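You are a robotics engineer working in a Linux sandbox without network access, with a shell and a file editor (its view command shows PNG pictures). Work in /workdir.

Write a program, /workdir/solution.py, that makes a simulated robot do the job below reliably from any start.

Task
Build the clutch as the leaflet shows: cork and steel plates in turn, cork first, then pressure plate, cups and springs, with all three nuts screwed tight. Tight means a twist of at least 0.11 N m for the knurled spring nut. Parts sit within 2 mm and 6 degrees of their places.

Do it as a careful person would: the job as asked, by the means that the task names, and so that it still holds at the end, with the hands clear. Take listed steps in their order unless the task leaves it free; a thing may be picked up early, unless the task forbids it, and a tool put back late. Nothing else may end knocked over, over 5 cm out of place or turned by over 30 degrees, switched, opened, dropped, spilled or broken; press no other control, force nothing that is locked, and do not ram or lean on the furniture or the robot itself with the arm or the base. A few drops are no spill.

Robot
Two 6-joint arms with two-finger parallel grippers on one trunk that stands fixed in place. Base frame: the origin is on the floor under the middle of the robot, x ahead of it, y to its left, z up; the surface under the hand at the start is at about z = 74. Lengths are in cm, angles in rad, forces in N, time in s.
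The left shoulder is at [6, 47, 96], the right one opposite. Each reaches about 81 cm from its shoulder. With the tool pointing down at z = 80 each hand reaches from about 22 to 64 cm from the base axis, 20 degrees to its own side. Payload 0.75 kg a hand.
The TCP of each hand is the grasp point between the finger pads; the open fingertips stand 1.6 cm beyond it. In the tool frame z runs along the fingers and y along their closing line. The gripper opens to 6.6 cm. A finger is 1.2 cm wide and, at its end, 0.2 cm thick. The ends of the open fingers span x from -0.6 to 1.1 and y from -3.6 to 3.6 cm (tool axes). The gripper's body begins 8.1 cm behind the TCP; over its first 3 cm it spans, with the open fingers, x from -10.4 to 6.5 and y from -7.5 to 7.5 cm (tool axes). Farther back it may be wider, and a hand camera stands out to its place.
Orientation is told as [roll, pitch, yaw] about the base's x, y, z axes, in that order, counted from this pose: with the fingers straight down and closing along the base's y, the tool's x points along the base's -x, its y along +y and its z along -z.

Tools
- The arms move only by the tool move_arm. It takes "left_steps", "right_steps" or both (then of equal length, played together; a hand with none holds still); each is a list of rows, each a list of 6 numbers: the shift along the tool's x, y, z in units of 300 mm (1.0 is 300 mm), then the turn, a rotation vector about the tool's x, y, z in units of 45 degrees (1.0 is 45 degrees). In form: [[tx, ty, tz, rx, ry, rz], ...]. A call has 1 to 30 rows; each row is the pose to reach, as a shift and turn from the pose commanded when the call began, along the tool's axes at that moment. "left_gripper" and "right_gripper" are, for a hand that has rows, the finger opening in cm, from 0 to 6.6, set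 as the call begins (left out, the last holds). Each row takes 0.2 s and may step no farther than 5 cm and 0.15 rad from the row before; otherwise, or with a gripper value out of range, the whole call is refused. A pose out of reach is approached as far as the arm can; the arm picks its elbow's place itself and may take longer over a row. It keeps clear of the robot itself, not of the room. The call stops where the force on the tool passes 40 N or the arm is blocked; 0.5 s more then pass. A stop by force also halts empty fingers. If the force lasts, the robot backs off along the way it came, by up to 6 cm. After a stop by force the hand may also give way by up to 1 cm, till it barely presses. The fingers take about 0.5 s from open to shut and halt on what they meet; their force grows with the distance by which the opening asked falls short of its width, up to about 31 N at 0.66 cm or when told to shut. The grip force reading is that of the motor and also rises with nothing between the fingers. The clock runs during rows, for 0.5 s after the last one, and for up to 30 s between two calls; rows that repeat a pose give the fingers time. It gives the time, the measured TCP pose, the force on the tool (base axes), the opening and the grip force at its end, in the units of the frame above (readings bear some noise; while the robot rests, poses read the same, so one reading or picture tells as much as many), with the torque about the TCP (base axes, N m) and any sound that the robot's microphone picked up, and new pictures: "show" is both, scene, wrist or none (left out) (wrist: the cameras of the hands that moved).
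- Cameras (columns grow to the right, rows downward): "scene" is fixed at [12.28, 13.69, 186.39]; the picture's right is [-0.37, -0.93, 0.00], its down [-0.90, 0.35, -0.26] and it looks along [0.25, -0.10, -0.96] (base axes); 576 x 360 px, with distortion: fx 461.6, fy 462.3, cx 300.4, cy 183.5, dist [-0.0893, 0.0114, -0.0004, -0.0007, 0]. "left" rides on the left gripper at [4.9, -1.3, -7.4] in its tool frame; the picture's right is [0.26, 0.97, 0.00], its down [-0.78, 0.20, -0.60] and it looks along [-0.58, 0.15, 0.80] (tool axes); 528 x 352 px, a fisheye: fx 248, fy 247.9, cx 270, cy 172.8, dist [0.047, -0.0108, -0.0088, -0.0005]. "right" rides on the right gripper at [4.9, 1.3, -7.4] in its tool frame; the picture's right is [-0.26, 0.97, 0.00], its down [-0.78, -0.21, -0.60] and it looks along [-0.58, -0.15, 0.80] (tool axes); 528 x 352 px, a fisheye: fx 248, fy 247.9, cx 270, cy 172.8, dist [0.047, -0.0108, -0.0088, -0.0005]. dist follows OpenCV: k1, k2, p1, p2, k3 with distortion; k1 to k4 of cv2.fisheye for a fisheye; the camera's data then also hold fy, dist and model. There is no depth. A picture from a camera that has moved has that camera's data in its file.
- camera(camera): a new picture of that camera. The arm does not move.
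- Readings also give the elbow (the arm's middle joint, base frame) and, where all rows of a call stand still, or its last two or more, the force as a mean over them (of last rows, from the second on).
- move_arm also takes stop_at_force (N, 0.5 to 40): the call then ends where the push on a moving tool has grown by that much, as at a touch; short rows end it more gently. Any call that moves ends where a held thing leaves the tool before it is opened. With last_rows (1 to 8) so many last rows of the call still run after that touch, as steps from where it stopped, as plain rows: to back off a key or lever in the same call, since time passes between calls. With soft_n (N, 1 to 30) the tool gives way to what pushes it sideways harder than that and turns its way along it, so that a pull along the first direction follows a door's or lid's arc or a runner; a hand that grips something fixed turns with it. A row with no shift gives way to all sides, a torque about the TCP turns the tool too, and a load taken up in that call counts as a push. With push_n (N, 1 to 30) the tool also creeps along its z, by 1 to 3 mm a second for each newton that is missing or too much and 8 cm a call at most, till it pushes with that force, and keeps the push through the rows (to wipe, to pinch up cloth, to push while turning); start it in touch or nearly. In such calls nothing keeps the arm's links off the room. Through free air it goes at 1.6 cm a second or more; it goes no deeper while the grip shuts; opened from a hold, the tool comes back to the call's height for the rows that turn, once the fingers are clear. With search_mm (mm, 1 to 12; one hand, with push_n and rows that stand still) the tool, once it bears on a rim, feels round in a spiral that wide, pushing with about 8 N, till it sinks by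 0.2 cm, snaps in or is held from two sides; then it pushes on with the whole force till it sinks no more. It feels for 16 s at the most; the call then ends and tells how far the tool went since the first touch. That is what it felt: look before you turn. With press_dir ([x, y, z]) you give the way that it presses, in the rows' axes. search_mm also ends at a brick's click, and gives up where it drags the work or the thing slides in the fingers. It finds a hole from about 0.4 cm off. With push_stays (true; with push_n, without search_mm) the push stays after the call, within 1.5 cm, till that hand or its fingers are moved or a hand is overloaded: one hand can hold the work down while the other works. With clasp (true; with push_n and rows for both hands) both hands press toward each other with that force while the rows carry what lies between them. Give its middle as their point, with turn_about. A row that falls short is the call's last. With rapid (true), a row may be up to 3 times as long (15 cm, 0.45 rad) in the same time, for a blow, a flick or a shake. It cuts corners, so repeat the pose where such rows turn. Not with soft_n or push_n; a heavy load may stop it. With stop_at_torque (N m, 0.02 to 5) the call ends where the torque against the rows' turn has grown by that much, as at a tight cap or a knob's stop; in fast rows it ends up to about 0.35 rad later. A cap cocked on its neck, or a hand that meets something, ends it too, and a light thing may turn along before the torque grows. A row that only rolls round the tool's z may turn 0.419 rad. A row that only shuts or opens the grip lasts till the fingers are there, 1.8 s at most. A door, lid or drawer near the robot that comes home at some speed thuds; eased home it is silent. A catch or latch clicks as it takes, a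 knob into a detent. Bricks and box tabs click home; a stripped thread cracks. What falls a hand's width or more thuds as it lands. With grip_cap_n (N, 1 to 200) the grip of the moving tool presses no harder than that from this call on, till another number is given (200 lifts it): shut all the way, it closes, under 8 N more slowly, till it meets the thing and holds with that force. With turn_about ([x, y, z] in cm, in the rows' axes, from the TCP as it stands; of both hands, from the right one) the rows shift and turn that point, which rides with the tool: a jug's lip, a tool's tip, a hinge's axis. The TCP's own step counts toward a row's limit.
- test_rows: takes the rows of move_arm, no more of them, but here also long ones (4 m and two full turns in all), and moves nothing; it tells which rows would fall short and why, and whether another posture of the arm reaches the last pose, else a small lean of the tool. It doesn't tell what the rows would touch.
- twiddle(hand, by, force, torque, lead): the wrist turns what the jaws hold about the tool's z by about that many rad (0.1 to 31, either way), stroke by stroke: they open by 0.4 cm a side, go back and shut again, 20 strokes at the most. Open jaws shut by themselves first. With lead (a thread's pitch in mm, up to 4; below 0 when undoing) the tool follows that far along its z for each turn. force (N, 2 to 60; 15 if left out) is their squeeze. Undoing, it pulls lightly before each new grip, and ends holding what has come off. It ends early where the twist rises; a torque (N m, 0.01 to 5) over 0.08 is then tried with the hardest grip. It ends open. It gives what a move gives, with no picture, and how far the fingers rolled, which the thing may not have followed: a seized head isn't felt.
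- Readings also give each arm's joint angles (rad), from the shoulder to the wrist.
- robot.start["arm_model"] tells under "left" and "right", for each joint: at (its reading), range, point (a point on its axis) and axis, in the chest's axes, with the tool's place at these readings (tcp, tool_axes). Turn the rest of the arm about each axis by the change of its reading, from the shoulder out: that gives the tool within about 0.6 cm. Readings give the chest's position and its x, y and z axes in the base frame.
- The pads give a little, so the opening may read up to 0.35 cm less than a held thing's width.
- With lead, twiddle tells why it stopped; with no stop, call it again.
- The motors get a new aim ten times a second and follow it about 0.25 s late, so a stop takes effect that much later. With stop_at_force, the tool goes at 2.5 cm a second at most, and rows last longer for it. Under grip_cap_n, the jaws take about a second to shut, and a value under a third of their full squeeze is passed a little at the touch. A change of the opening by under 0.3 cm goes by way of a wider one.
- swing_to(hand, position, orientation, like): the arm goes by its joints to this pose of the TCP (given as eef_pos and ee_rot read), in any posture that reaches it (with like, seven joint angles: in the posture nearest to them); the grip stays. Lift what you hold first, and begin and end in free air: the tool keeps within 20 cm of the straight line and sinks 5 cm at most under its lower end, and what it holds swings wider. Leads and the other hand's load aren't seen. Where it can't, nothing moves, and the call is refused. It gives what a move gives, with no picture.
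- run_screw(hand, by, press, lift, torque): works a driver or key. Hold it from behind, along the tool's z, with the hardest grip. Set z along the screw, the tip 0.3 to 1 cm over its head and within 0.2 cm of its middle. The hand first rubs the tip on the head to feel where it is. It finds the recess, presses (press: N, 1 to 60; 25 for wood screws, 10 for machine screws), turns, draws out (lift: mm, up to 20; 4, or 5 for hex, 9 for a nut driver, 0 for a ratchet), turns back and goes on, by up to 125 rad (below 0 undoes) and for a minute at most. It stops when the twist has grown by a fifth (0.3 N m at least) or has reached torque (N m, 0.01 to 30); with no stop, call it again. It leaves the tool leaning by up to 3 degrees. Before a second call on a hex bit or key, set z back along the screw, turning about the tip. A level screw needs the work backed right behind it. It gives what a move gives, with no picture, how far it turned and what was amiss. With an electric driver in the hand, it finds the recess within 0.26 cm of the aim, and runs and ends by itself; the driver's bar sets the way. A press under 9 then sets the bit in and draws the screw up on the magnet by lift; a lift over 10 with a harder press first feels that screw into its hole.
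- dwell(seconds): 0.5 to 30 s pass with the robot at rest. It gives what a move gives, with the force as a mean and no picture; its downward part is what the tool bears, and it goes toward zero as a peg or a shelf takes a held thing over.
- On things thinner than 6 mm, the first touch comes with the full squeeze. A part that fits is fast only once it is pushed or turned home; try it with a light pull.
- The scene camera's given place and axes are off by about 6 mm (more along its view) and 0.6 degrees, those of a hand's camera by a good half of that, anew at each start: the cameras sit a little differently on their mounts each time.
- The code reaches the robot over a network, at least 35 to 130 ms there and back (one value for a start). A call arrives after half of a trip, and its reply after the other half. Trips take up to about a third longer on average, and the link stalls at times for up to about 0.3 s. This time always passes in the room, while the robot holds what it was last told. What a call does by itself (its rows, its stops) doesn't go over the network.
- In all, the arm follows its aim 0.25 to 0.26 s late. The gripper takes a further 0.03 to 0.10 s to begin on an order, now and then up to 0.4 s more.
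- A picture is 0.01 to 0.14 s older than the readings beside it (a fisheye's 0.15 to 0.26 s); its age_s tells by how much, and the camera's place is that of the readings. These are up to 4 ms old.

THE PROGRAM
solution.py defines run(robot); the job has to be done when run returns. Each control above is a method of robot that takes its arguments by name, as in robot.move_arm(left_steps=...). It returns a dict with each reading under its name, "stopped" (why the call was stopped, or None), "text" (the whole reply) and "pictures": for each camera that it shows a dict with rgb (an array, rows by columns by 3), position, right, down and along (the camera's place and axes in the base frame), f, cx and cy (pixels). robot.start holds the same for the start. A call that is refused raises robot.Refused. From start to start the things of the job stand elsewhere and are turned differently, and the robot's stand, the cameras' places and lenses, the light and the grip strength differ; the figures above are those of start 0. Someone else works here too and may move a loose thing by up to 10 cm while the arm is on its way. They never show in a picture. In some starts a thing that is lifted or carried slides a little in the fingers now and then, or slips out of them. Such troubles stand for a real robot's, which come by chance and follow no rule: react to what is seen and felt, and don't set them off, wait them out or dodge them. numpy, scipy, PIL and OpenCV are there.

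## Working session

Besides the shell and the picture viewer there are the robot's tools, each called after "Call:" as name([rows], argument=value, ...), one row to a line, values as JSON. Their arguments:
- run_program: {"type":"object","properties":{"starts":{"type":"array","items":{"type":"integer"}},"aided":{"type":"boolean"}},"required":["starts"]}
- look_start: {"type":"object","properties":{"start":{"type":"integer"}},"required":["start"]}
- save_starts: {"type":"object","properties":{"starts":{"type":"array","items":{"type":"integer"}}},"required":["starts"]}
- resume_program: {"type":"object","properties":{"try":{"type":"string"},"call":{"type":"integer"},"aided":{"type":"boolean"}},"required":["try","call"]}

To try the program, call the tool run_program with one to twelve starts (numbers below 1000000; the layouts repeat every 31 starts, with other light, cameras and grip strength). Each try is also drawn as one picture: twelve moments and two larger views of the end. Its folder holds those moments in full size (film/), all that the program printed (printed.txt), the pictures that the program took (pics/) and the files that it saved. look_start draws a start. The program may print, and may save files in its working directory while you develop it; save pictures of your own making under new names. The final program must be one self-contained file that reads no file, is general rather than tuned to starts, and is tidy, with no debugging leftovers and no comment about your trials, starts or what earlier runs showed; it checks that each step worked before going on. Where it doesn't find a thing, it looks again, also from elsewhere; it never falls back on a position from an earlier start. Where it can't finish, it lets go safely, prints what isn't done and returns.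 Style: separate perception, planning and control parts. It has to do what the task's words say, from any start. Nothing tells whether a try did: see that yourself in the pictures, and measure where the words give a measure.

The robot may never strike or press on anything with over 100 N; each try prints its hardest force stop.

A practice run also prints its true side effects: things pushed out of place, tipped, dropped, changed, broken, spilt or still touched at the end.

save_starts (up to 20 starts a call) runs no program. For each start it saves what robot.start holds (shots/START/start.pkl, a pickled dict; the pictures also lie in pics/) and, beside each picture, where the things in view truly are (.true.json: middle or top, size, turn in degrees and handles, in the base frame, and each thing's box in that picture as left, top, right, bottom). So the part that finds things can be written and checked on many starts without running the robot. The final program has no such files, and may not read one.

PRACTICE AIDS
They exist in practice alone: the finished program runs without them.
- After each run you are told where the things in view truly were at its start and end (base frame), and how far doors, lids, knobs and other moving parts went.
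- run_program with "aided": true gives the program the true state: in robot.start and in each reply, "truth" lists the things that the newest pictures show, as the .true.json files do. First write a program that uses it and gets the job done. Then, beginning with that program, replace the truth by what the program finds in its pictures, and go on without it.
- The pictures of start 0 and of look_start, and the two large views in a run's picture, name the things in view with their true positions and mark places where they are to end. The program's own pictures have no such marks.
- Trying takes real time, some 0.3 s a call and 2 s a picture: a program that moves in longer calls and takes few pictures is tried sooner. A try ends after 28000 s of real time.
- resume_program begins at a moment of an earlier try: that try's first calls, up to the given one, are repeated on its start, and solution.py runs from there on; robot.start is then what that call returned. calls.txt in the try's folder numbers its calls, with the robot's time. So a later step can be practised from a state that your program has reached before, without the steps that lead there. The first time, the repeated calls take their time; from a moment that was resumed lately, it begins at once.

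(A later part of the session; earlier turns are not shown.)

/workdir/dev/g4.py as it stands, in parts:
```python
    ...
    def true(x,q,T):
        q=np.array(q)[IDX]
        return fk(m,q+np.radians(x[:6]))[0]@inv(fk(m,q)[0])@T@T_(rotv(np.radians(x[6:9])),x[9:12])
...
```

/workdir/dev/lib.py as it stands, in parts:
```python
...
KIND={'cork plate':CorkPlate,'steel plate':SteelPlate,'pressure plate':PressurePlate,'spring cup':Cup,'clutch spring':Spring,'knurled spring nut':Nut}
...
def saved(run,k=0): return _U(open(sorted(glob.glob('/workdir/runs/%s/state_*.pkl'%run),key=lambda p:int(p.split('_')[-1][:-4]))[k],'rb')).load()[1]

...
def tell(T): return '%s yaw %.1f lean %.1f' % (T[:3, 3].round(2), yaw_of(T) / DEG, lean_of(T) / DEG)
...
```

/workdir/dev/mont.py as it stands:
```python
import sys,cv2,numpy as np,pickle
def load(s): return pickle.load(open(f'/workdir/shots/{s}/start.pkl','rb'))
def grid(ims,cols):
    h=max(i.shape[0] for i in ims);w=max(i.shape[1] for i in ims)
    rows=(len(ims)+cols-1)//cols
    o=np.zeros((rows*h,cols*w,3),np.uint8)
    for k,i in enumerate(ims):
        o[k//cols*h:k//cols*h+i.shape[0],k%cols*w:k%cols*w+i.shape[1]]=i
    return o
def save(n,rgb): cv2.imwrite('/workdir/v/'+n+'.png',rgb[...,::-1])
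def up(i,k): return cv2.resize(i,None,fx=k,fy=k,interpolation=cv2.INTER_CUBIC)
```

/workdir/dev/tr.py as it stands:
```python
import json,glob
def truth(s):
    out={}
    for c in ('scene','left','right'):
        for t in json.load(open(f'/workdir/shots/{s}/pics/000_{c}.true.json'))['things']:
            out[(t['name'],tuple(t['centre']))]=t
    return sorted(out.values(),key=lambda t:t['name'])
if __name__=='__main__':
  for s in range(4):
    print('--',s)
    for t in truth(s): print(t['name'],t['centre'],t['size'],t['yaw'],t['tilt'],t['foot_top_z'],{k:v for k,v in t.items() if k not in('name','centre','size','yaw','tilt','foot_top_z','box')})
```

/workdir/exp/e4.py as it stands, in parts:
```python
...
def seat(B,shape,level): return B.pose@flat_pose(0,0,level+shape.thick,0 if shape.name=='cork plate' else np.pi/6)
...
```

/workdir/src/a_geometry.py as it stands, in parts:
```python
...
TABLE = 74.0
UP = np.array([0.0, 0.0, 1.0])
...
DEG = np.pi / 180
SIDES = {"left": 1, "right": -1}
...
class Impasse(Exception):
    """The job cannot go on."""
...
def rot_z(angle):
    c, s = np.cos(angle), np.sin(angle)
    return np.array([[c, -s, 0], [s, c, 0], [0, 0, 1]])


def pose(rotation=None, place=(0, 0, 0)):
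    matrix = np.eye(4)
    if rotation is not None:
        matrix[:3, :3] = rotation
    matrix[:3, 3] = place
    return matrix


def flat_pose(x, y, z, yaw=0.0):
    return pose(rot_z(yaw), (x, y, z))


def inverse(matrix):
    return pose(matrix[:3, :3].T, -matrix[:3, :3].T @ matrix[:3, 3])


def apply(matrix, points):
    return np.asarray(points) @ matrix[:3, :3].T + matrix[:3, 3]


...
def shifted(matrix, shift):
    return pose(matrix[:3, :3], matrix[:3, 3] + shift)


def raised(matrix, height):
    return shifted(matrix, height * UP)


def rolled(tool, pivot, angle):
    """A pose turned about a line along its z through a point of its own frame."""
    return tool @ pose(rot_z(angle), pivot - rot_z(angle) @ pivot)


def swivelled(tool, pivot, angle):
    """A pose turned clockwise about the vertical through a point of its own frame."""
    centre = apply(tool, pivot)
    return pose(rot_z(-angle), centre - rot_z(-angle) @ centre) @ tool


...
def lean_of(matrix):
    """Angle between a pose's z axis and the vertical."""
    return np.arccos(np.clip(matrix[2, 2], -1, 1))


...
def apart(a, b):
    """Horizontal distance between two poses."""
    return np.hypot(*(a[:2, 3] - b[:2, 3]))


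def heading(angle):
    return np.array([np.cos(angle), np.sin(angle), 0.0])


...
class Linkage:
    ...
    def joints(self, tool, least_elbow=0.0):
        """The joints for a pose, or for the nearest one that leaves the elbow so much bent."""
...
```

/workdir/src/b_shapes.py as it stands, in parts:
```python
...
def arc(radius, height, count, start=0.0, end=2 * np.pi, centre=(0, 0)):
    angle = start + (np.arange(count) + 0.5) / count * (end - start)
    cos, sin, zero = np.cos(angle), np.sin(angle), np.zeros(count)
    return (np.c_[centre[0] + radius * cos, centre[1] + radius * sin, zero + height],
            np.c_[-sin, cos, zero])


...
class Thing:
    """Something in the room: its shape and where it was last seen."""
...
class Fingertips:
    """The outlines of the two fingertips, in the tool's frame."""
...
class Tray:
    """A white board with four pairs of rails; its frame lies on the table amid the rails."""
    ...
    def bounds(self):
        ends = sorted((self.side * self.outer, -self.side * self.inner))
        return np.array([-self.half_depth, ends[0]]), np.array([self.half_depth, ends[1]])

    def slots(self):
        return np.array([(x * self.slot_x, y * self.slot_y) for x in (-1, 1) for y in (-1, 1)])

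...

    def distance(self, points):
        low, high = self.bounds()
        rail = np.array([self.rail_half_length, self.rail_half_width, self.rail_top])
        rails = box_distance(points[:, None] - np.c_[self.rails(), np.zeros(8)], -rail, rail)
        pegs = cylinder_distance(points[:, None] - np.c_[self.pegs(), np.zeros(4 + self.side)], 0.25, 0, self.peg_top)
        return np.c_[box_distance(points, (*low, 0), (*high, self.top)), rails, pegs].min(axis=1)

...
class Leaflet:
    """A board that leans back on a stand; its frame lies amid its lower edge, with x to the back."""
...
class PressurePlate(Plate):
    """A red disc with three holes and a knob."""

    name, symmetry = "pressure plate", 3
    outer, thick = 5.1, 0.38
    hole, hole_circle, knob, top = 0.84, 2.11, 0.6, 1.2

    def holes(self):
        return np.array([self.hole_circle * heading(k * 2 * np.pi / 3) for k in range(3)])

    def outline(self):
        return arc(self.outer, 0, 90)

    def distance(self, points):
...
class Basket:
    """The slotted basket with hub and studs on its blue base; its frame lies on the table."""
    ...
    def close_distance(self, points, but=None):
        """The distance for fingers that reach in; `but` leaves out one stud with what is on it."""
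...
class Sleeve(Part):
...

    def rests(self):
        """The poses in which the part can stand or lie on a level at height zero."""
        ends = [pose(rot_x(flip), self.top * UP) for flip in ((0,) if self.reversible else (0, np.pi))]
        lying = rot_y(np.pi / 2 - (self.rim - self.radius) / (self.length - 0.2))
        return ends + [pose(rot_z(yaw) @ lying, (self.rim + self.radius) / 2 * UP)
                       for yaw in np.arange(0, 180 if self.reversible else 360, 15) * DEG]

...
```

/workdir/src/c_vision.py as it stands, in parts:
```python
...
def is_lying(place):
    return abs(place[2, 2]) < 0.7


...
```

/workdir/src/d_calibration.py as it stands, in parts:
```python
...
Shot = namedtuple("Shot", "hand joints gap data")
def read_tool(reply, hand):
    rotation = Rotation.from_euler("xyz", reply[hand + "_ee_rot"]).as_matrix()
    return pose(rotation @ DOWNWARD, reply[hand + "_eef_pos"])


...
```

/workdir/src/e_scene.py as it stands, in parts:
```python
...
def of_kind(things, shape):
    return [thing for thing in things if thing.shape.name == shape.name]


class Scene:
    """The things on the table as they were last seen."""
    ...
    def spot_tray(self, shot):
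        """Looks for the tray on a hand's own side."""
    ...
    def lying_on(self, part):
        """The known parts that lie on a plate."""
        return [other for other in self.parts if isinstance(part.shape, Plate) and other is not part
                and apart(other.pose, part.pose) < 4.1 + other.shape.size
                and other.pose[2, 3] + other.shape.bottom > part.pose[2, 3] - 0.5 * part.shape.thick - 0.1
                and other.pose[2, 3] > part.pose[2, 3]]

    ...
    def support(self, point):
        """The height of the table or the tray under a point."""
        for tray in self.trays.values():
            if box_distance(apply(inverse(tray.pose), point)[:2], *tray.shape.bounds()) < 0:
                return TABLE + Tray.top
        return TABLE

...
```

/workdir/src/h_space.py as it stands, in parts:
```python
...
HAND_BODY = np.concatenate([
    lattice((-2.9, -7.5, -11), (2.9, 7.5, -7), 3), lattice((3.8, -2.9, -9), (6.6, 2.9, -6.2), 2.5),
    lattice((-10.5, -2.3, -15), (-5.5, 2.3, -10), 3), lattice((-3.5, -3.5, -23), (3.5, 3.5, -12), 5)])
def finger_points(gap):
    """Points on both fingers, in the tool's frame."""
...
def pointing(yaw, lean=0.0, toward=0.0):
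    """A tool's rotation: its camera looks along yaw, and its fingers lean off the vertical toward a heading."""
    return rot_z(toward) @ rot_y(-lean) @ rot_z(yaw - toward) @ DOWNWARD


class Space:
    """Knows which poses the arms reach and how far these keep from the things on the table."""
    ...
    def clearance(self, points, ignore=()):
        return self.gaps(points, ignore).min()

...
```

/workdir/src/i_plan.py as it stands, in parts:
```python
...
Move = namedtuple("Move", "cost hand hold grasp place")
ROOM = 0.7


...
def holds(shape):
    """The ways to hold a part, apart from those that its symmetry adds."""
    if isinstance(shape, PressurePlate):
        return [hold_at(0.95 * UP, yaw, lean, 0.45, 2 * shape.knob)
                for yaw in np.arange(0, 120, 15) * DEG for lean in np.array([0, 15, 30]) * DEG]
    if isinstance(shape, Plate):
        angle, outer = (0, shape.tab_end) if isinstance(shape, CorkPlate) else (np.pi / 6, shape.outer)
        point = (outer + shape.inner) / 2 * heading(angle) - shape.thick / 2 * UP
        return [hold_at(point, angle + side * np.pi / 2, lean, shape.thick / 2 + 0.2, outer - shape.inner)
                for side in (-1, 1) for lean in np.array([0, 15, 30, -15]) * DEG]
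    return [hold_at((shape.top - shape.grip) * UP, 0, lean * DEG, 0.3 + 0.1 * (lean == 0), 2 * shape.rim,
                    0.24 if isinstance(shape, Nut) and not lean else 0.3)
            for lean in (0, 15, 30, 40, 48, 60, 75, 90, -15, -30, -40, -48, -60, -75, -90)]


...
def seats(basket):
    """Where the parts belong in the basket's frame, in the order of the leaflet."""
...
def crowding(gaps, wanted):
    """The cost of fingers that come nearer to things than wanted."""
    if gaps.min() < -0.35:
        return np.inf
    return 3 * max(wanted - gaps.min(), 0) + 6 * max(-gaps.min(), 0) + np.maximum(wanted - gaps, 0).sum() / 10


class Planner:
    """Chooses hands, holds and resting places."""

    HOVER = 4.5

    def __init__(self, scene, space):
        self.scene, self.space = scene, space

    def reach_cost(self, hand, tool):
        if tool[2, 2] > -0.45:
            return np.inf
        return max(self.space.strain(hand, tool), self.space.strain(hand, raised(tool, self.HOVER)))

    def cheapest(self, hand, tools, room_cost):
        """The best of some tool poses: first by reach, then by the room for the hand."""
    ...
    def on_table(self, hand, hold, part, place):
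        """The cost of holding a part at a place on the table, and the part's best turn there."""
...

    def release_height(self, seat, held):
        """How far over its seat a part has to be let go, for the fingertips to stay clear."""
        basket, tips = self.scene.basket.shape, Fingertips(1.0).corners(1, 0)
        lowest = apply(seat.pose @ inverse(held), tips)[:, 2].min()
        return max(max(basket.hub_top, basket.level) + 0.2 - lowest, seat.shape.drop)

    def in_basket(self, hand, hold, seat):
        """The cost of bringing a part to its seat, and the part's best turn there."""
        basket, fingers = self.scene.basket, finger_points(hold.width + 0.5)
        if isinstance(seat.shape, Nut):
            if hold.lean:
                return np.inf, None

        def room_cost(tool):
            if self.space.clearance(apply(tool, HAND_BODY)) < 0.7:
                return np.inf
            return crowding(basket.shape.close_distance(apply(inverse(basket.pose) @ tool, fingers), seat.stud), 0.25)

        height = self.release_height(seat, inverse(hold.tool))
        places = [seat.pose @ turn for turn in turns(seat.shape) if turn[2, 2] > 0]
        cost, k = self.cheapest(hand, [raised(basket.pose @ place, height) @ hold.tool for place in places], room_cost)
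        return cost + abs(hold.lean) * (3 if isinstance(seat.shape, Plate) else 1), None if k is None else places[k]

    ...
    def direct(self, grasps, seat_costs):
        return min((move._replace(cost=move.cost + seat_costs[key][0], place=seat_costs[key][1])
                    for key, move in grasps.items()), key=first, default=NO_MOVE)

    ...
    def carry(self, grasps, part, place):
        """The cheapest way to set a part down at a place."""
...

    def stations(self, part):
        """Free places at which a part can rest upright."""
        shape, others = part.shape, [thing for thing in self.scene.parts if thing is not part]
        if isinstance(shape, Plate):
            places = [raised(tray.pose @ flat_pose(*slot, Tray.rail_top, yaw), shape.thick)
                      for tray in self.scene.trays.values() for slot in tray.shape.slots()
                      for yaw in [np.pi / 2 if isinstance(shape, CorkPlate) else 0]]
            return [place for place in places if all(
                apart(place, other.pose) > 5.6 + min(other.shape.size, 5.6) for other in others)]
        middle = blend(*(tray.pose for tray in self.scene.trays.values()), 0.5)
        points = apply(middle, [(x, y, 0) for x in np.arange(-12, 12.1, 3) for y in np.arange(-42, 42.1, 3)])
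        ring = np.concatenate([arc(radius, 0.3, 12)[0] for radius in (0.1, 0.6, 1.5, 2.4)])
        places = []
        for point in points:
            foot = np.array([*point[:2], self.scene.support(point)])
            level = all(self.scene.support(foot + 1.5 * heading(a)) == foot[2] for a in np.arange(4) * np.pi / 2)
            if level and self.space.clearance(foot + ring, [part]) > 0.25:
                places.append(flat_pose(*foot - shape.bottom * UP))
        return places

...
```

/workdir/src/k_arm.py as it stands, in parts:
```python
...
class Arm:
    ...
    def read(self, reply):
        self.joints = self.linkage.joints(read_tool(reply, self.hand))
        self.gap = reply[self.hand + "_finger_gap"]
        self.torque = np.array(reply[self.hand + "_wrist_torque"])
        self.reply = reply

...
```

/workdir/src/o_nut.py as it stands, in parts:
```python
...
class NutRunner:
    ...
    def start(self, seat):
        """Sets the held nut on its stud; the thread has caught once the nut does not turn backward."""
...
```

```bash
cd /workdir && python3 - <<'EOF'
def sub(path, old, new, count=1):
    s=open(path).read(); assert old in s, (path, old); open(path,'w').write(s.replace(old,new,count))
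P='/workdir/src/i_plan.py'
s=open(P).read()
head=s[:s.index("    def stations(self, part):")]
tail='''    def plate_stations(self, part):
        """Free places for a plate: on a pair of rails, or else flat on the table or a tray."""
        shape, yaw = part.shape, np.pi / 2 * isinstance(part.shape, CorkPlate)
        others = [thing for thing in self.scene.parts if thing is not part]
        places = [(0, tray.pose @ flat_pose(*slot, Tray.rail_top + shape.thick, yaw))
                  for tray in self.scene.trays.values() for slot in tray.shape.slots()]
        places = [(cost, place) for cost, place in places
                  if all(apart(place, other.pose) > 5.6 + other.shape.size for other in others)]
        return places + [(1.5, flat_pose(*foot + shape.thick * UP)) for foot in self.free_feet(part, 6.0, 5.2)]

    def free_feet(self, part, room, footprint):
        """Points on the table and the trays with a level footprint and so much room round them."""
        scene, feet = self.scene, []
        rings = np.concatenate([arc(radius, 0.3, 8 + int(5 * radius))[0] for radius in np.linspace(0.1, room, 5)])
        for point in apply(scene.middle(), [(x, y, 0) for x in np.arange(-15, 12.1, 3) for y in np.arange(-42, 42.1, 3)]):
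            foot = np.array([*point[:2], scene.support(point)])
            if (apply(inverse(scene.middle()), point)[0] - footprint > Scene.WORKPLACE[0][0]
                    and all(scene.support(foot + footprint * heading(k * np.pi / 4)) == foot[2] for k in range(8))
                    and self.space.clearance(foot + rings, [part]) > 0.25):
                feet.append(foot)
        return feet

    def stations(self, part):
        """Free places at which a part can rest upright, each with a cost."""
        if isinstance(part.shape, Plate):
            return self.plate_stations(part)
        return [(0, flat_pose(*foot - part.shape.bottom * UP)) for foot in self.free_feet(part, 2.4, 1.5)]

    def spread(self, stations, rank, count):
        """The best ranked stations that lie some way from each other."""
        chosen = []
        for cost, place in sorted(stations, key=lambda station: station[0] + rank(station[1][:3, 3])):
            if len(chosen) < count and all(apart(place, other) > 5 for _, other in chosen):
                chosen.append((cost, place))
        return chosen

    def handy(self, stations, hands, count):
        """The stations that lie best for all of some hands."""
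        shoulders = [self.space.calibration.linkage[hand].shoulder for hand in hands]
        return self.spread(stations, lambda point: 0.1 * max(
            abs(np.hypot(*(point - shoulder)[:2]) - 45) for shoulder in shoulders), count)

    def by_station(self, part, grasps, seat_costs, stations, best):
        """The best plan that sets a part down at one of some stations, if it betters the best so far."""
        for extra, place in stations:
            move = self.carry(grasps, part, place)
            if move.cost + extra + self.REGRASP < best.cost:
                cost = move.cost + extra + self.REGRASP + self.direct(self.grasps(part, place), seat_costs).cost
                best = min(best, Plan(cost, move, False), key=first)
        return best

    def to_seat(self, part, seat):
        """The best plan for bringing a part to its seat: its cost, its first move, and whether that is the last."""
        grasps, seat_costs = self.grasps(part, part.pose), self.seat_costs(seat)
        move = self.direct(grasps, seat_costs)
        best = Plan(move.cost, move, True)
        if best.cost < min(cost for cost, _ in seat_costs.values()) + self.REGRASP + 0.5 or not grasps:
            return best
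        fitting = {hand for (hand, _), (cost, _) in seat_costs.items() if np.isfinite(cost)}
        stations = self.stations(part)
        for hands in {frozenset([hand, other]) for hand in fitting for other, _ in grasps}:
            best = self.by_station(part, grasps, seat_costs, self.handy(stations, hands, 5), best)
        if best.cost > 9 and isinstance(part.shape, Sleeve):
            best = min(best, self.lay_down(part, grasps), key=first)
        return best

    def lay_down(self, part, grasps):
        """A plan that first lays a small part where it is easy to stand up: with its top toward the shoulder."""
        best = NO_MOVE
        for hand in {hand for hand, _ in grasps}:
            for _, place in self.handy(self.stations(part), [hand], 4):
                foot = place[:3, 3] + part.shape.bottom * UP
                lying = flat_pose(*foot, self.space.bearing(hand, foot) + np.pi) @ part.shape.rests()[2]
                if apart(lying, part.pose) > 2 or lying[:3, 2] @ part.pose[:3, 2] < 0.8:
                    best = min(best, self.carry(grasps, part, lying), key=first)
        return Plan(best.cost + 3 * self.REGRASP, best, False)

    def aside(self, part):
        """The cheapest move of a plate to a free place."""
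        grasps = self.grasps(part, part.pose)
        stations = [station for station in self.stations(part) if apart(station[1], part.pose) > 10.5]
        return min((self.carry(grasps, part, place) for hand in {hand for hand, _ in grasps}
                    for _, place in self.handy(stations, [hand], 5)), key=first, default=NO_MOVE)

    def resting_place(self, hand, hold, part):
        """The pose in which to set down a part that a hand holds."""
        best = (np.inf, None)
        for extra, place in self.handy(self.stations(part), [hand], 8):
            cost, turned = self.on_table(hand, hold, part, place)
            best = min(best, (cost + extra, turned), key=first)
        if best[1] is None:
            raise Impasse("there is no place to set the %s down" % part.shape.name)
        return best[1]

    def touch(self, point):
        """The hand and the pose with which to set shut fingertips on a point in the basket's frame."""
        basket, fingers, options = self.scene.basket, finger_points(0), []

        def room_cost(tool):
            return (crowding(basket.shape.close_distance(apply(inverse(basket.pose) @ tool, fingers)), 0.2)
                    + 2 * (1 + tool[2, 2]))

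        for hand in SIDES:
            tip = apply(basket.pose, point)
            turned = [pointing(yaw, lean, self.space.bearing(hand, tip))
                      for yaw in np.arange(0, 360, 15) * DEG for lean in np.array([0, 12, 24, 36]) * DEG]
            tools = [pose(rotation, tip - rotation @ TIP) for rotation in turned]
            cost, k = self.cheapest(hand, tools, room_cost)
            options += [] if k is None else [(cost, hand, tools[k])]
        if not options:
            raise Impasse("a part that hangs in the basket is out of reach")
        return min(options, key=first)[1:]

    def nut_grip(self, hand, seat, sweep=0.0):
        """The most upright pose round a nut on its stud that can swivel by `sweep` either way; it is so swivelled."""
        point = apply(self.scene.basket.pose, (*seat.pose[:2, 3], self.NUT_HEIGHT))
        bearing = self.space.bearing(hand, point)
        for lean in np.arange(0, 46, 1.5) * DEG:
            rotation = pointing(bearing, lean, bearing)
            tool = pose(rotation, point - rotation @ NUT_PINCH)
            if all(self.space.calibration.joints(hand, raised(swivelled(tool, NUT_PINCH, angle), rise))[2] > 0.36
                   for angle in (-sweep, sweep) for rise in (0, 1)):
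                break
        return swivelled(tool, NUT_PINCH, sweep)

    def nut_hand(self, seat):
        return min(SIDES, key=lambda hand: self.nut_grip(hand, seat)[2, 2]
                   + 1e-4 * np.linalg.norm(self.scene.basket.pose[:3, 3] - self.space.calibration.linkage[hand].shoulder))

    def nut_stroke(self, hand, seat):
        """How far the wrist can roll either way with a nut: the pads must stay about upright, and the hand clear."""
        middle = self.nut_grip(hand, seat)
        for angle in np.arange(0.5, 2.61, 0.1):
            tools = [rolled(middle, NUT_PINCH, side * (angle + 0.1)) for side in (-1, 1)]
            if any(abs(tool[2, 1]) > np.sin(self.MOST_SKEW) or self.space.clearance(apply(tool, HAND_BODY)) < 0.7
                   for tool in tools):
                break
        return angle
'''
s=head+tail+"\n\n"
open(P,'w').write(s)
sub(P,'''ROOM = 0.7
''','''Plan = namedtuple("Plan", "cost move last")
NO_MOVE = Move(np.inf, None, None, None, None)
ROOM = 0.7
TIP = np.array([0.3, 0, Fingertips.end])
NUT_PINCH = np.array([0.24, 0, Fingertips.end - 0.45])
''')
sub(P,'''    HOVER = 4.5
''','''    HOVER, REGRASP = 4.5, 2.0
    NUT_HEIGHT, MOST_SKEW = 8.8, 17 * DEG
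''')
sub(P,'''        if isinstance(seat.shape, Nut):
            if hold.lean:
                return np.inf, None

''','''
''')
sub(P,'''    def release_height(self, seat, held):''','''    def release_height(self, seat, held):''')
EOF
cat > dev/p1.py <<'EOF'
from lib import *
from tr import truth
import time
class FakeCal(Calibration):
    pass
def scene_of(s):
    S=pickle.load(open('/workdir/shots/%d/start.pkl'%s,'rb'));sc=Scene(S);T=truth(s)
    return sc,T
if __name__=='__main__':
    sc,T=scene_of(0)
    for t in T: print(t['name'],t['centre'],t['size'],t['yaw'],t['tilt'],t['foot_top_z'])
    print(json.load(open('/workdir/shots/0/pics/000_scene.true.json')).keys())
    for s in range(31):
        T=truth(s);print(s,{n[-6:]:sum(t['name']==n for t in T) for n in sorted({t['name'] for t in T})})
EOF
cd dev && python3 p1.py; cat t11.py | head -40
```

```text
clutch basket [50.5, 8.6, 78.3] [15.2, 13.6, 8.6] -88.0 0 [74.0, 82.6]
clutch spring [32.2, 20.6, 75.5] [1.3, 1.3, 3.0] 82.0 0 [74.0, 77.0]
clutch spring [57.9, 20.2, 75.5] [1.3, 1.3, 3.0] 98.0 0 [74.0, 77.0]
clutch spring [34.7, 6.2, 75.5] [1.3, 1.3, 3.0] -152.0 0 [74.0, 77.0]
cork plate [37.5, 33.9, 76.5] [11.1, 10.2, 0.4] -83.0 0 [76.3, 76.6]
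cork plate [51.1, 33.4, 76.5] [11.1, 10.2, 0.4] -71.0 0 [76.3, 76.6]
cork plate [38.1, 47.7, 76.5] [11.1, 10.2, 0.4] -98.0 0 [76.3, 76.6]
cork plate [51.6, 47.2, 76.5] [11.1, 10.2, 0.4] -77.0 0 [76.3, 76.6]
knurled spring nut [58.6, -6.8, 74.7] [1.5, 1.5, 1.6] -94.0 90 [73.9, 75.6]
pressure plate [46.4, -23.3, 77.0] [10.2, 10.2, 1.6] 92.0 10 [75.1, 78.9]
spring cup [27.1, 26.3, 75.0] [2.1, 2.1, 2.0] 178.0 0 [74.0, 76.0]
spring cup [32.1, 2.7, 75.0] [2.1, 2.1, 2.0] 176.0 0 [74.0, 76.0]
spring cup [29.3, 14.8, 75.0] [2.1, 2.1, 2.0] -107.0 0 [74.0, 76.0]
steel plate [36.6, -14.3, 76.4] [9.9, 9.9, 0.2] -108.0 0 [76.3, 76.5]
steel plate [35.7, -28.1, 76.4] [9.9, 9.9, 0.2] -91.0 0 [76.3, 76.5]
steel plate [49.3, -29.0, 76.4] [9.9, 9.9, 0.2] -114.0 0 [76.3, 76.5]
dict_keys(['time_s', 'things'])
0 {'basket': 1, 'spring': 3, ' plate': 3, 'ng nut': 1, 'ng cup': 3}
1 {'basket': 1, 'spring': 3, ' plate': 3, 'ng nut': 1, 'ng cup': 3}
2 {'basket': 1, 'spring': 3, ' plate': 3, 'ng nut': 1, 'ng cup': 3}
3 {'basket': 1, 'spring': 3, ' plate': 3, 'ng nut': 1, 'ng cup': 3}
4 {'basket': 1, 'spring': 3, ' plate': 3, 'ng nut': 1, 'ng cup': 3}
5 {'basket': 1, 'spring': 3, ' plate': 3, 'ng nut': 1, 'ng cup': 3}
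6 {'basket': 1, 'spring': 3, ' plate': 3, 'ng nut': 1, 'ng cup': 3}
7 {'basket': 1, 'spring': 3, ' plate': 3, 'ng nut': 1, 'ng cup': 3}
8 {'basket': 1, 'spring': 3, ' plate': 3, 'ng nut': 1, 'ng cup': 3}
9 {'basket': 1, 'spring': 3, ' plate': 3, 'ng nut': 1, 'ng cup': 3}
10 {'basket': 1, 'spring': 3, ' plate': 3, 'ng nut': 1, 'ng cup': 3}
11 {'basket': 1, 'spring': 3, ' plate': 3, 'ng nut': 1, 'ng cup': 3}
12 {'basket': 1, 'spring': 3, ' plate': 3, 'ng nut': 1, 'ng cup': 3}
13 {'basket': 1, 'spring': 3, ' plate': 3, 'ng nut': 1, 'ng cup': 3}
14 {'basket': 1, 'spring': 3, ' plate': 3, 'ng nut': 1, 'ng cup': 3}
15 {'basket': 1, 'spring': 3, ' plate': 3, 'ng nut': 1, 'ng cup': 3}
16 {'basket': 1, 'spring': 3, ' plate': 3, 'ng nut': 1, 'ng cup': 3}
17 {'basket': 1, 'spring': 3, ' plate': 3, 'ng nut': 1, 'ng cup': 3}
18 {'basket': 1, 'spring': 3, ' plate': 3, 'ng nut': 1, 'ng cup': 3}
19 {'basket': 1, 'spring': 3, ' plate': 3, 'ng nut': 1, 'ng cup': 3}
20 {'basket': 1, 'spring': 3, ' plate': 3, 'ng nut': 1, 'ng cup': 3}
21 {'basket': 1, 'spring': 2, ' plate': 3, 'ng nut': 2, 'ng cup': 3}
22 {'basket': 1, 'spring': 2, ' plate': 3, 'ng nut': 2, 'ng cup': 3}
23 {'basket': 1, 'spring': 3, ' plate': 3, 'ng nut': 1, 'ng cup': 3}
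24 {'basket': 1, 'spring': 3, ' plate': 3, 'ng nut': 1, 'ng cup': 3}
25 {'basket': 1, 'spring': 3, ' plate': 3, 'ng nut': 1, 'ng cup': 3}
26 {'basket': 1, 'spring': 1, ' plate': 3, 'ng nut': 3, 'ng cup': 3}
27 {'basket': 1, 'spring': 3, ' plate': 3, 'ng nut': 1, 'ng cup': 3}
28 {'basket': 1, 'spring': 3, ' plate': 3, 'ng nut': 1, 'ng cup': 3}
29 {'basket': 1, 'spring': 3, ' plate': 3, 'ng nut': 1, 'ng cup': 3}
30 {'basket': 1, 'spring': 3, ' plate': 3, 'ng nut': 1, 'ng cup': 3}
from lib import *
V={}
for s in ('007_start5','007_start7'):
    L=read_log(s);cal,SH,tr=calibrate(L,19)
    for t in all_truth(L):
        if t['name'] not in KIND or t['tilt']>15: continue
        c=np.array(t['centre']);sh=KIND[t['name']]();C=[]
        for k,o in enumerate(SH):
            cam=cal.tool(o.hand,o.joints)@cal.lens(o.hand);d=np.linalg.norm(cam[:3,3]-c)
            if d<(19 if isinstance(sh,Sleeve) else 32): C.append((d,k))
        n=0
        for d,k in sorted(C):
            pic=cal.picture(SH[k]);g=flat_pose(*c)
            if isinstance(sh,Plate):
                g[2,3]={'c':76.65,'s':76.5,'p':c[2]-.4}[t['name'][0]]
                if pic.shows(pic.project(apply(g,arc(5,0,30)[0]))).mean()<.7: continue
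                F=find_plates(pic,sh,g[:3,3],1,1,doubt(1,.3,6,10) if t['tilt'] else doubt(1,.15,.4,10))
                if not F: continue
                f=F[0];g=pose(f.pose[:3,:3] if t['tilt'] else rot_z(yaw_of(f.pose)),[*f.pose[:2,3],g[2,3]+(f.pose[2,3]-g[2,3])*(t['tilt']>0)])
            else:
                if pic.shows(pic.project(apply(g,arc(1,0,30)[0]))).mean()<.9: continue
                P=slid(g,1.2,.1);b=P[np.argmax(edge_scores(pic,sh,P,1))];g=b;f=fit_shape(pic,sh,b,doubt(.5,.1,.5,1),(1.5,1,.8,.7))
            V.setdefault(t['name'],[]).append([pic,sh,g,f.pose]);n+=1
            print(s[-1],t['name'][:6],SH[k].hand[0],'d%.0f'%d,'%.2f'%f.support,f.pose[:3,3]-c,'%.1f'%(lean_of(f.pose)/DEG),'%.0f'%(wrap(yaw_of(f.pose)/DEG-t['yaw'],360/sh.symmetry)) if sh.symmetry else '',end=' | ')
            if n==(3 if t['name'][0]=='p' else 2): break
        if n: print()
for n,N in (('cork plate','tab_end tab_half_width pad_inner pad_outer pad_half_angle'),('steel plate','inner outer tooth_end tooth_half_width'),('pressure plate','outer thick hole hole_circle'),('spring cup','radius rim length bore'),('clutch spring','radius length bore'),('knurled spring nut','radius length bore bevel')):
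    v=[x for x in V[n] if fit_shape(x[0],x[1],x[2],doubt(1,.15,1,10),(1,),x[3]).support>.4]
    if v: shape_bundle(v,N.split(),doubt(1,.1,.5,10),sig=.1)
save('a',grid([overlay(v[0],[(v[1],v[3])],3,(170,150)) for n in ('cork plate','steel plate','pressure plate') for v in V[n][:4]],4))
save('b',grid([overlay(v[0],[(v[1],v[3])],4,(64,64)) for n in ('spring cup','clutch spring','knurled spring nut') for v in V[n][:8]],8))
```

```bash
cd /workdir && cat > dev/p1.py <<'EOF'
from lib import *
from tr import truth
import time
def scene_of(s):
    S=pickle.load(open('/workdir/shots/%d/start.pkl'%s,'rb'));sc=Scene(S);T=truth(s);cal=sc.calibration
    for h in SIDES:
        assert sc.spot_tray(Shot(h,cal.linkage[h].joints(read_tool(S,h)),S[h+'_finger_gap'],S['pictures'][h]))
    C=np.array([t['centre'] for t in T if t['name']=='cork plate']).mean(0);tl=sc.trays['left'].pose
    d=np.r_[C[:2]-tl[:2,3],0]
    for t in sc.trays.values(): t.pose=shifted(t.pose,d)
    for h in SIDES: cal.errors[h][:9]*=0
    sc.leaflet=Thing(Leaflet(),sc.middle()@flat_pose(17,0,0))
    for t in T:
        if 'basket' in t['name']: sc.basket=Thing(Basket(),flat_pose(*t['centre'][:2],TABLE,t['yaw']*DEG));continue
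        sh=KIND[t['name']]();z=t['foot_top_z']
        if isinstance(sh,Plate): P=flat_pose(*t['centre'][:2],(z[0]+sh.thick if t['tilt']<3 else t['centre'][2]-.4),(t['yaw']+{CorkPlate:0,SteelPlate:30,PressurePlate:-30}[type(sh)])*DEG)
        elif t['tilt']>45: P=flat_pose(*t['centre'][:2],sc.support(np.array(t['centre'])),t['yaw']*DEG)@sh.rests()[2]
        else: P=flat_pose(*t['centre'])
        sc.parts.append(Thing(sh,P))
    return sc
def sim(s):
    sc=scene_of(s);pl=Planner(sc,Space(sc));out=[];t0=time.process_time()
    for seat in seats(Basket()):
        o=''
        for k in range(6):
            known=of_kind(sc.parts,seat.shape)
            if not known: break
            free=[p for p in known if not sc.lying_on(p)]
            if not free:
                lid=sc.lying_on(known[0])[0];m=pl.aside(lid);o+='A(%.1f)'%m.cost
                if m.hand is None: sc.parts.remove(known[0]);break
                lid.pose=m.place;continue
            plan,part=min([(pl.to_seat(p,seat),p) for p in free],key=lambda o:o[0].cost)
            if plan.move.hand is None: o+='NONE%s'%part.pose[:3,3].round(0);sc.parts.remove(part);break
            o+='%s%s%.0f:%.1f'%('~' if is_lying(part.pose) else '',plan.move.hand[0],plan.move.hold.lean/DEG,plan.cost)
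            if plan.last: sc.parts.remove(part);break
            o+='>' if plan.move.place[2,3]>76.4 or isinstance(seat.shape,Sleeve) else '_>';part.pose=plan.move.place
        sc.basket.shape.mounted.append(Thing(seat.shape,seat.pose))
        if isinstance(seat.shape,Nut):
            h=pl.nut_hand(seat);o+=' [%s %.0f/%.0f %.1f]'%(h[0],180-lean_of(pl.nut_grip(h,seat))/DEG,180-lean_of(pl.nut_grip(h,seat,.65))/DEG,pl.nut_stroke(h,seat))
        out.append(seat.shape.name.split()[0 if isinstance(seat.shape,Plate) else -1][:2]+' '+o)
    print(s,sc.basket.pose[:2,3],'cpu %.0f'%(time.process_time()-t0),' | '.join(out),flush=True)
if __name__=='__main__':
    for s in sys.argv[1:]: sim(int(s))
EOF
cd dev && (timeout 550 python3 p1.py 0 2 4 6 8 10 > /tmp/pa.txt 2>&1 &  timeout 550 python3 p1.py 1 3 5 7 9 23 > /tmp/pb.txt 2>&1; wait; cat /tmp/pa.txt /tmp/pb.txt)
```

```text
0 [50.5  8.6] cpu 24 co l0:0.3 | st l30:3.9 | co l0:0.3 | st r0:8.3>l30:6.1 | co l0:0.4 | st r0:8.5>l30:6.1 | co l0:0.8 | pr r0:4.0>l30:2.0 | cu l15:0.3 | cu l0:0.1 | cu l-15:0.5 | sp l15:0.3 | sp l0:0.1 | sp l15:0.3 | nu ~r-75:12.7>~r60:5.1 [l 4/6 2.6] | nu  [l 0/0 2.6] | nu  [l 3/3 2.6]
2 [42.3  9.1] cpu 14 co l0:0.2 | st r30:2.8 | co l0:0.2 | st r30:3.3 | co l0:0.5 | st A(0.0)r30:3.4 | co l0:0.5 | pr r30:2.5 | cu l0:0.0 | cu l0:0.0 | cu l15:0.5 | sp l0:0.0 | sp l0:0.2 | sp l15:0.3 | nu l15:0.5 [l 0/0 2.6] | nu  [l 0/0 2.6] | nu  [l 0/0 2.6]
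4 [47.  24.1] cpu 17 co l0:0.2 | st l0:0.8 | co l0:0.2 | st r0:3.0>l0:0.8 | co l0:0.3 | st r0:3.0>l0:0.8 | co l0:0.6 | pr r15:3.0>l0:0.9 | cu l0:0.0 | cu l15:0.5 | cu l15:0.5 | sp l0:0.0 | sp l15:0.4 | sp NONE[64. 29. 76.] | nu l0:0.0 [l 0/0 2.6] | nu  [l 0/0 2.6] | nu  [l 0/0 2.6]
6 [46.5 19. ] cpu 21 co l0:0.2 | st r0:inf | co l0:0.2 | st r0:inf | co l0:0.2 | st A(0.0)l15:2.0 | co l0:0.5 | pr r0:3.2>l15:1.2 | cu l0:0.0 | cu l0:0.0 | cu l0:0.5 | sp l0:0.0 | sp l0:0.0 | sp ~l75:9.9>~l60:5.6 | nu l0:0.1 [l 0/0 2.6] | nu  [l 0/0 2.6] | nu  [l 0/0 2.6]
8 [52.8  3.3] cpu 14 co l15:1.2 | st r30:2.8 | co l15:1.3 | st r30:2.9 | co l15:1.3 | st r30:6.3 | co l-15:1.4 | pr r30:2.2 | cu l30:0.8 | cu l15:0.4 | cu r30:1.0 | sp l30:0.8 | sp l15:0.4 | sp l-30:0.9 | nu l30:0.8 [l 20/26 1.0] | nu  [l 10/12 2.6] | nu  [l 16/21 2.6]
10 [ 47.6 -10.2] cpu 29 co l-15:14.7_>r0:5.0 | st r0:0.6 | co l-15:14.7_>r0:5.0 | st r0:0.6 | co l-15:14.7_>r0:5.0 | st r0:0.8 | co l15:14.8_>r0:5.0 | pr r0:0.4 | cu r0:0.1 | cu r0:0.0 | cu r0:0.0 | sp r0:0.2 | sp r0:0.0 | sp l40:1.3 | nu r0:0.2 [r 0/0 2.6] | nu  [r 0/0 2.6] | nu  [r 0/0 2.6]
1 [51.7 13. ] cpu 26 co l0:0.2 | st r0:inf | co l0:0.2 | st r0:inf | co l0:0.6 | st r0:inf | co l0:0.6 | pr r0:inf | cu l15:0.3 | cu l0:0.0 | cu l0:0.2 | sp l15:0.4 | sp l0:0.0 | sp l15:0.5 | nu l30:1.0 [l 0/0 2.6] | nu  [l 0/0 2.6] | nu  [l 0/0 2.6]
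3 [52.   2.9] cpu 19 co l15:1.2 | st r30:2.8 | co l15:1.2 | st r30:2.8 | co l15:1.6 | st A(0.0)r30:2.9 | co l-15:1.7 | pr r30:2.0 | cu l30:0.8 | cu l15:0.4 | cu l30:1.0 | sp l30:0.8 | sp l15:0.4 | sp l30:0.8 | nu l30:0.8 [l 18/24 1.2] | nu  [l 9/10 2.6] | nu  [l 16/20 2.6]
5 [44.9  9.3] cpu 26 co l0:0.2 | st r30:3.0 | co l0:0.2 | st r30:3.0 | co l0:0.3 | st r30:5.7 | co l0:0.5 | pr r30:2.7 | cu l0:0.0 | cu l0:0.0 | cu NONE[47. 18. 75.] | sp l0:0.0 | sp l0:0.2 | sp r30:0.9 | nu l15:0.8 [l 0/0 2.6] | nu  [l 0/0 2.6] | nu  [l 0/0 2.6]
7 [52.8 13.7] cpu 15 co l0:0.2 | st r0:inf | co l0:0.2 | st r0:inf | co l0:0.3 | st r15:inf | co l0:1.3 | pr r15:inf | cu l0:0.0 | cu l-40:2.2 | cu NONE[66.  9. 75.] | sp l0:0.1 | sp l30:1.1 | sp NONE[69. -9. 77.] | nu ~l-60:6.9 [l 0/0 2.6] | nu  [l 0/0 2.6] | nu  [l 2/3 2.6]
9 [51.2 24.5] cpu 21 co l0:0.2 | st l0:0.7 | co l0:0.3 | st r0:inf | co l0:0.4 | st r0:inf | co l0:0.5 | pr l30:2.0 | cu l0:0.0 | cu l0:0.1 | cu l0:0.1 | sp l0:0.1 | sp l15:0.5 | sp ~l60:2.7 | nu l0:0.0 [l 0/0 2.6] | nu  [l 0/0 2.6] | nu  [l 0/0 2.6]
23 [52.6 15.2] cpu 14 co l0:0.2 | st l30:2.8 | co l0:0.3 | st r0:8.7>l30:6.5 | co l0:0.3 | st A(0.0)r-15:15.0_>l0:5.3 | co l0:0.5 | pr l30:2.2 | cu l0:0.3 | cu l0:0.0 | cu l0:0.1 | sp l0:0.4 | sp l0:0.0 | sp l15:0.6 | nu NONE[64. 15. 75.] [l 0/0 2.6] | nu  [l 0/0 2.6] | nu  [l 0/0 2.6]
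```

```bash
cd /workdir && cat > dev/p2.py <<'EOF'
from p1 import *
for s in (0,5,7,9,17,21,27,30):
    sc,shots,looks=saved('020_start%d'%s);M=inverse(sc.middle());s2=scene_of(s)
    print(s,'mid',tell(sc.middle()),'| sim',tell(s2.middle()),'| leaflet',tell(M@sc.leaflet.pose),'| basket',tell(M@sc.basket.pose),'| trays',[tell(M@t.pose) for t in sc.trays.values()][0])
EOF
cd dev && python3 p2.py
```

```text
0 mid [44.14  9.18 74.  ] yaw -3.3 lean 0.0 | sim [43.8   9.64 74.  ] yaw -1.7 lean 0.0 | leaflet [15.47  7.12  0.  ] yaw 3.0 lean 0.0 | basket [ 6.77 -0.49  0.  ] yaw -85.0 lean 0.0 | trays [-0.91 31.14  0.  ] yaw 0.7 lean 0.0
5 mid [44.45  9.08 74.  ] yaw -0.2 lean 0.0 | sim [44.22  9.26 74.  ] yaw -0.3 lean 0.0 | leaflet [18.29  2.22  0.  ] yaw 7.6 lean 0.0 | basket [0.57 0.25 0.  ] yaw -172.0 lean 0.0 | trays [ 0.8  30.56  0.  ] yaw -0.1 lean 0.0
7 mid [59.41 14.3  74.  ] yaw 0.2 lean 0.0 | sim [58.51 13.78 74.  ] yaw 0.4 lean 0.0 | leaflet [18.17 -8.23  0.  ] yaw 5.1 lean 0.0 | basket [-5.74 -0.33  0.  ] yaw 27.5 lean 0.0 | trays [-0.04 30.6   0.  ] yaw -0.1 lean 0.0
9 mid [48.63 24.25 74.  ] yaw 2.2 lean 0.0 | sim [48.34 23.69 74.  ] yaw 1.6 lean 0.0 | leaflet [19.34  9.19  0.  ] yaw -1.0 lean 0.0 | basket [2.88 0.   0.  ] yaw -93.6 lean 0.0 | trays [ 3.42 31.8   0.  ] yaw -0.8 lean 0.0
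17 mid [54.42 -2.2  74.  ] yaw 0.6 lean 0.0 | sim [53.59 -1.64 74.  ] yaw 1.6 lean 0.0 | leaflet [18.53  7.25  0.  ] yaw -4.8 lean 0.0 | basket [1.61 1.05 0.  ] yaw -94.4 lean 0.0 | trays [ 0.07 31.31  0.  ] yaw -0.9 lean 0.0
21 mid [52.86 29.22 74.  ] yaw 4.0 lean 0.0 | sim [53.12 28.8  74.  ] yaw 2.0 lean 0.0 | leaflet [18.94  2.46  0.  ] yaw -6.5 lean 0.0 | basket [ 1.95 -0.49  0.  ] yaw -102.4 lean 0.0 | trays [ 2.39 32.76  0.  ] yaw -0.8 lean 0.0
27 mid [48.22  4.74 74.  ] yaw 3.3 lean 0.0 | sim [49.35  4.89 74.  ] yaw 5.9 lean 0.0 | leaflet [17.58  2.13  0.  ] yaw -1.9 lean 0.0 | basket [ 4.92 -1.81  0.  ] yaw -93.3 lean 0.0 | trays [ 2.3  31.08  0.  ] yaw 1.2 lean 0.0
30 mid [49.58 13.82 74.  ] yaw -4.7 lean 0.0 | sim [48.74 14.02 74.  ] yaw -5.0 lean 0.0 | leaflet [18.84 -4.62  0.  ] yaw 3.6 lean 0.0 | basket [ 1.12 -0.98  0.  ] yaw -83.4 lean 0.0 | trays [-2.8  34.05  0.  ] yaw -2.8 lean 0.0
```

```bash
cd /workdir && python3 - <<'EOF'
def sub(path, old, new, count=1):
    s=open(path).read(); assert old in s, (path, old); open(path,'w').write(s.replace(old,new,count))
P='/workdir/src/i_plan.py'
s=open(P).read()
a=s.index("    def plate_stations(self, part):"); b=s.index("    def spread(self")
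s=s[:a]+'''    def is_free(self, part, place, footprint):
        return self.space.clearance(apply(place, footprint), [part]) > 0.25

    def level_feet(self, spacing, footing, room):
        """Points on the table and the trays that have level footing, and room that is nowhere higher."""
        scene, feet = self.scene, []
        spots = itertools.product(np.arange(Scene.WORKPLACE[0][0] + room, 13, spacing), np.arange(-42, 43, spacing), [0])
        for point in apply(scene.middle(), list(spots)):
            level = scene.support(point)
            if all(scene.support(point + footing * heading(k * np.pi / 4)) == level for k in range(8)):
                feet.append(np.array([*point[:2], level]))
        return feet

    def stations(self, part):
        """Free places at which a part can rest upright, each with a cost; a plate is best raised off its ground."""
        shape = part.shape
        if isinstance(shape, Sleeve):
            places = [(0, flat_pose(*foot - shape.bottom * UP)) for foot in self.level_feet(3, 1.5, 4)]
            radii = (0.1, 0.8, 1.6, 2.4)
        else:
            places = [(0, tray.pose @ flat_pose(*spot, Tray.rail_top + shape.thick))
                      for tray in self.scene.trays.values() for spot in tray.shape.rests()]
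            places += [(1, flat_pose(*foot + shape.thick * UP)) for foot in self.level_feet(1.5, 1.5, 4.5)]
            radii = np.arange(shape.size, shape.inner - 1, -0.5)
        footprint = np.concatenate([arc(radius, shape.bottom + 0.3, 6 + int(14 * radius))[0] for radius in radii])
        others = [other for other in self.scene.parts if other is not part and isinstance(other.shape, Plate)]
        return [(cost, place) for cost, place in places if self.is_free(part, place, footprint)
                and all(apart(place, other.pose) > other.shape.size + shape.size for other in others)]

'''+s[b:]
open(P,'w').write(s)
sub(P,'''        for cost, place in sorted(stations, key=lambda station: station[0] + rank(station[1][:3, 3])):
            if len(chosen) < count and all(apart(place, other) > 5 for _, other in chosen):
''','''        for cost, place in sorted(stations, key=lambda station: station[0] + rank(station[1][:3, 3])):
            if len(chosen) < count and all(apart(place, other) > 4 or cost != extra for extra, other in chosen):
''')
sub(P,'''0.1 * max(
            abs(np.hypot(*(point - shoulder)[:2]) - 45) for shoulder in shoulders), count)''','''0.15 * max(
            abs(np.hypot(*(point - shoulder)[:2]) - 45) for shoulder in shoulders), count)''')
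sub(P,'''        for extra, place in stations:
            move = self.carry(grasps, part, place)
''','''        yaws = np.arange(0, 1, 0.25) * 2 * np.pi / part.shape.symmetry if part.shape.symmetry else [0]
        for (extra, station), yaw in itertools.product(stations, yaws):
            place = station @ pose(rot_z(yaw))
            move = self.carry(grasps, part, place)
''')
sub(P,'''for lean in np.array([0, 15, 30]) * DEG]''','''for lean in np.array([0, 15, 30, 42]) * DEG]''')
sub(P,'''for lean in np.array([0, 15, 30, -15]) * DEG]''','''for lean in np.array([0, 8, 15, 22, 30, -15]) * DEG]''')
B='/workdir/src/b_shapes.py'
sub(B,'''    def distance(self, points):
        low, high = self.bounds()''','''    def rests(self):
        """Where a plate can lie clear of the board: on two rails, or on a rail and a corner peg."""
        return np.r_[self.slots(), [(x, -12.55 * self.side) for x in (-9.75, 9.75)]]

    def distance(self, points):
        low, high = self.bounds()''')
sub(B,'''    outer, thick = 5.1, 0.38
''','''    inner, outer, thick = 1.0, 5.1, 0.38
''')
EOF
sed -i 's/flat_pose(17,0,0)/flat_pose(18.5,0,0)/' dev/p1.py
cd dev && (timeout 570 python3 p1.py 0 4 6 10 > /tmp/pa.txt 2>&1 &  timeout 570 python3 p1.py 1 7 9 23 > /tmp/pb.txt 2>&1; wait; cat /tmp/pa.txt /tmp/pb.txt)
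```

```text
0 [50.5  8.6] cpu 73 co l0:0.3 | st r15:3.4>l0:0.8 | co l0:0.3 | st r0:2.9>l0:0.8 | co l0:0.4 | st r0:3.1>l0:0.8 | co l0:0.8 | pr r42:2.8 | cu l15:0.3 | cu l0:0.1 | cu l-15:0.5 | sp l15:0.3 | sp l0:0.1 | sp l15:0.3 | nu ~r-75:12.7>~r60:5.1 [l 4/6 2.6] | nu  [l 0/0 2.6] | nu  [l 3/3 2.6]
4 [47.  24.1] cpu 45 co l0:0.2 | st l0:0.8 | co l0:0.2 | st r0:2.6>l0:0.5 | co l0:0.3 | st r0:2.6>l0:0.5 | co l0:0.6 | pr r15:2.5>l0:0.4 | cu l0:0.0 | cu l15:0.5 | cu l15:0.5 | sp l0:0.0 | sp l15:0.4 | sp l15:2.2 | nu l0:0.0 [l 0/0 2.6] | nu  [l 0/0 2.6] | nu  [l 0/0 2.6]
6 [46.5 19. ] cpu 46 co l0:0.2 | st r22:4.5>l15:1.9 | co l0:0.2 | st r22:4.8>l15:1.9 | co l0:0.2 | st A(0.0)l15:2.0 | co l0:0.5 | pr r0:3.2>l15:1.2 | cu l0:0.0 | cu l0:0.0 | cu l0:0.5 | sp l0:0.0 | sp l0:0.0 | sp ~l75:9.9>~l60:5.6 | nu l0:0.1 [l 0/0 2.6] | nu  [l 0/0 2.6] | nu  [l 0/0 2.6]
10 [ 47.6 -10.2] cpu 95 co l0:3.3_>r0:0.3 | st r0:0.6 | co l0:3.4_>r0:0.3 | st r0:0.6 | co l0:3.4_>r0:0.3 | st r0:0.8 | co l0:3.5_>r0:0.3 | pr r0:0.4 | cu r0:0.1 | cu r0:0.0 | cu r0:0.0 | sp r0:0.2 | sp r0:0.0 | sp l40:1.3 | nu r0:0.2 [r 0/0 2.6] | nu  [r 0/0 2.6] | nu  [r 0/0 2.6]
1 [51.7 13. ] cpu 85 co l0:0.2 | st r0:13.2_>l0:5.3 | co l0:0.2 | st r0:13.2_>l0:5.3 | co l0:0.6 | st r0:13.2_>l0:5.3 | co l0:0.6 | pr r15:3.6_>l0:0.5 | cu l15:0.3 | cu l0:0.0 | cu l0:0.2 | sp l15:0.4 | sp l0:0.0 | sp l15:0.5 | nu l30:1.0 [l 0/0 2.6] | nu  [l 0/0 2.6] | nu  [l 0/0 2.6]
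7 [52.8 13.7] cpu 50 co l0:0.2 | st r8:4.5>l22:2.3 | co l0:0.2 | st r8:4.4>l22:2.3 | co l0:0.3 | st r22:4.8>l22:2.3 | co l8:1.2 | pr r30:4.2>l30:1.9 | cu l0:0.0 | cu l-40:2.2 | cu NONE[66.  9. 75.] | sp l0:0.1 | sp l30:1.1 | sp NONE[69. -9. 77.] | nu ~l-60:6.9 [l 0/0 2.6] | nu  [l 0/0 2.6] | nu  [l 2/3 2.6]
9 [51.2 24.5] cpu 38 co l0:0.2 | st l0:0.7 | co l0:0.3 | st r30:6.6_>l0:1.6 | co l0:0.4 | st r30:6.9_>l0:1.6 | co l0:0.5 | pr l30:2.0 | cu l0:0.0 | cu l0:0.1 | cu l0:0.1 | sp l0:0.1 | sp l15:0.5 | sp ~l60:2.7 | nu l0:0.0 [l 0/0 2.6] | nu  [l 0/0 2.6] | nu  [l 0/0 2.6]
23 [52.6 15.2] cpu 35 co l0:0.2 | st l30:2.8 | co l0:0.3 | st r0:3.0>l0:0.9 | co l0:0.3 | st A(0.0)r30:11.1_>l-15:4.1 | co l0:0.5 | pr l30:2.2 | cu l0:0.3 | cu l0:0.0 | cu l0:0.1 | sp l0:0.4 | sp l0:0.0 | sp l15:0.6 | nu NONE[64. 15. 75.] [l 0/0 2.6] | nu  [l 0/0 2.6] | nu  [l 0/0 2.6]
```

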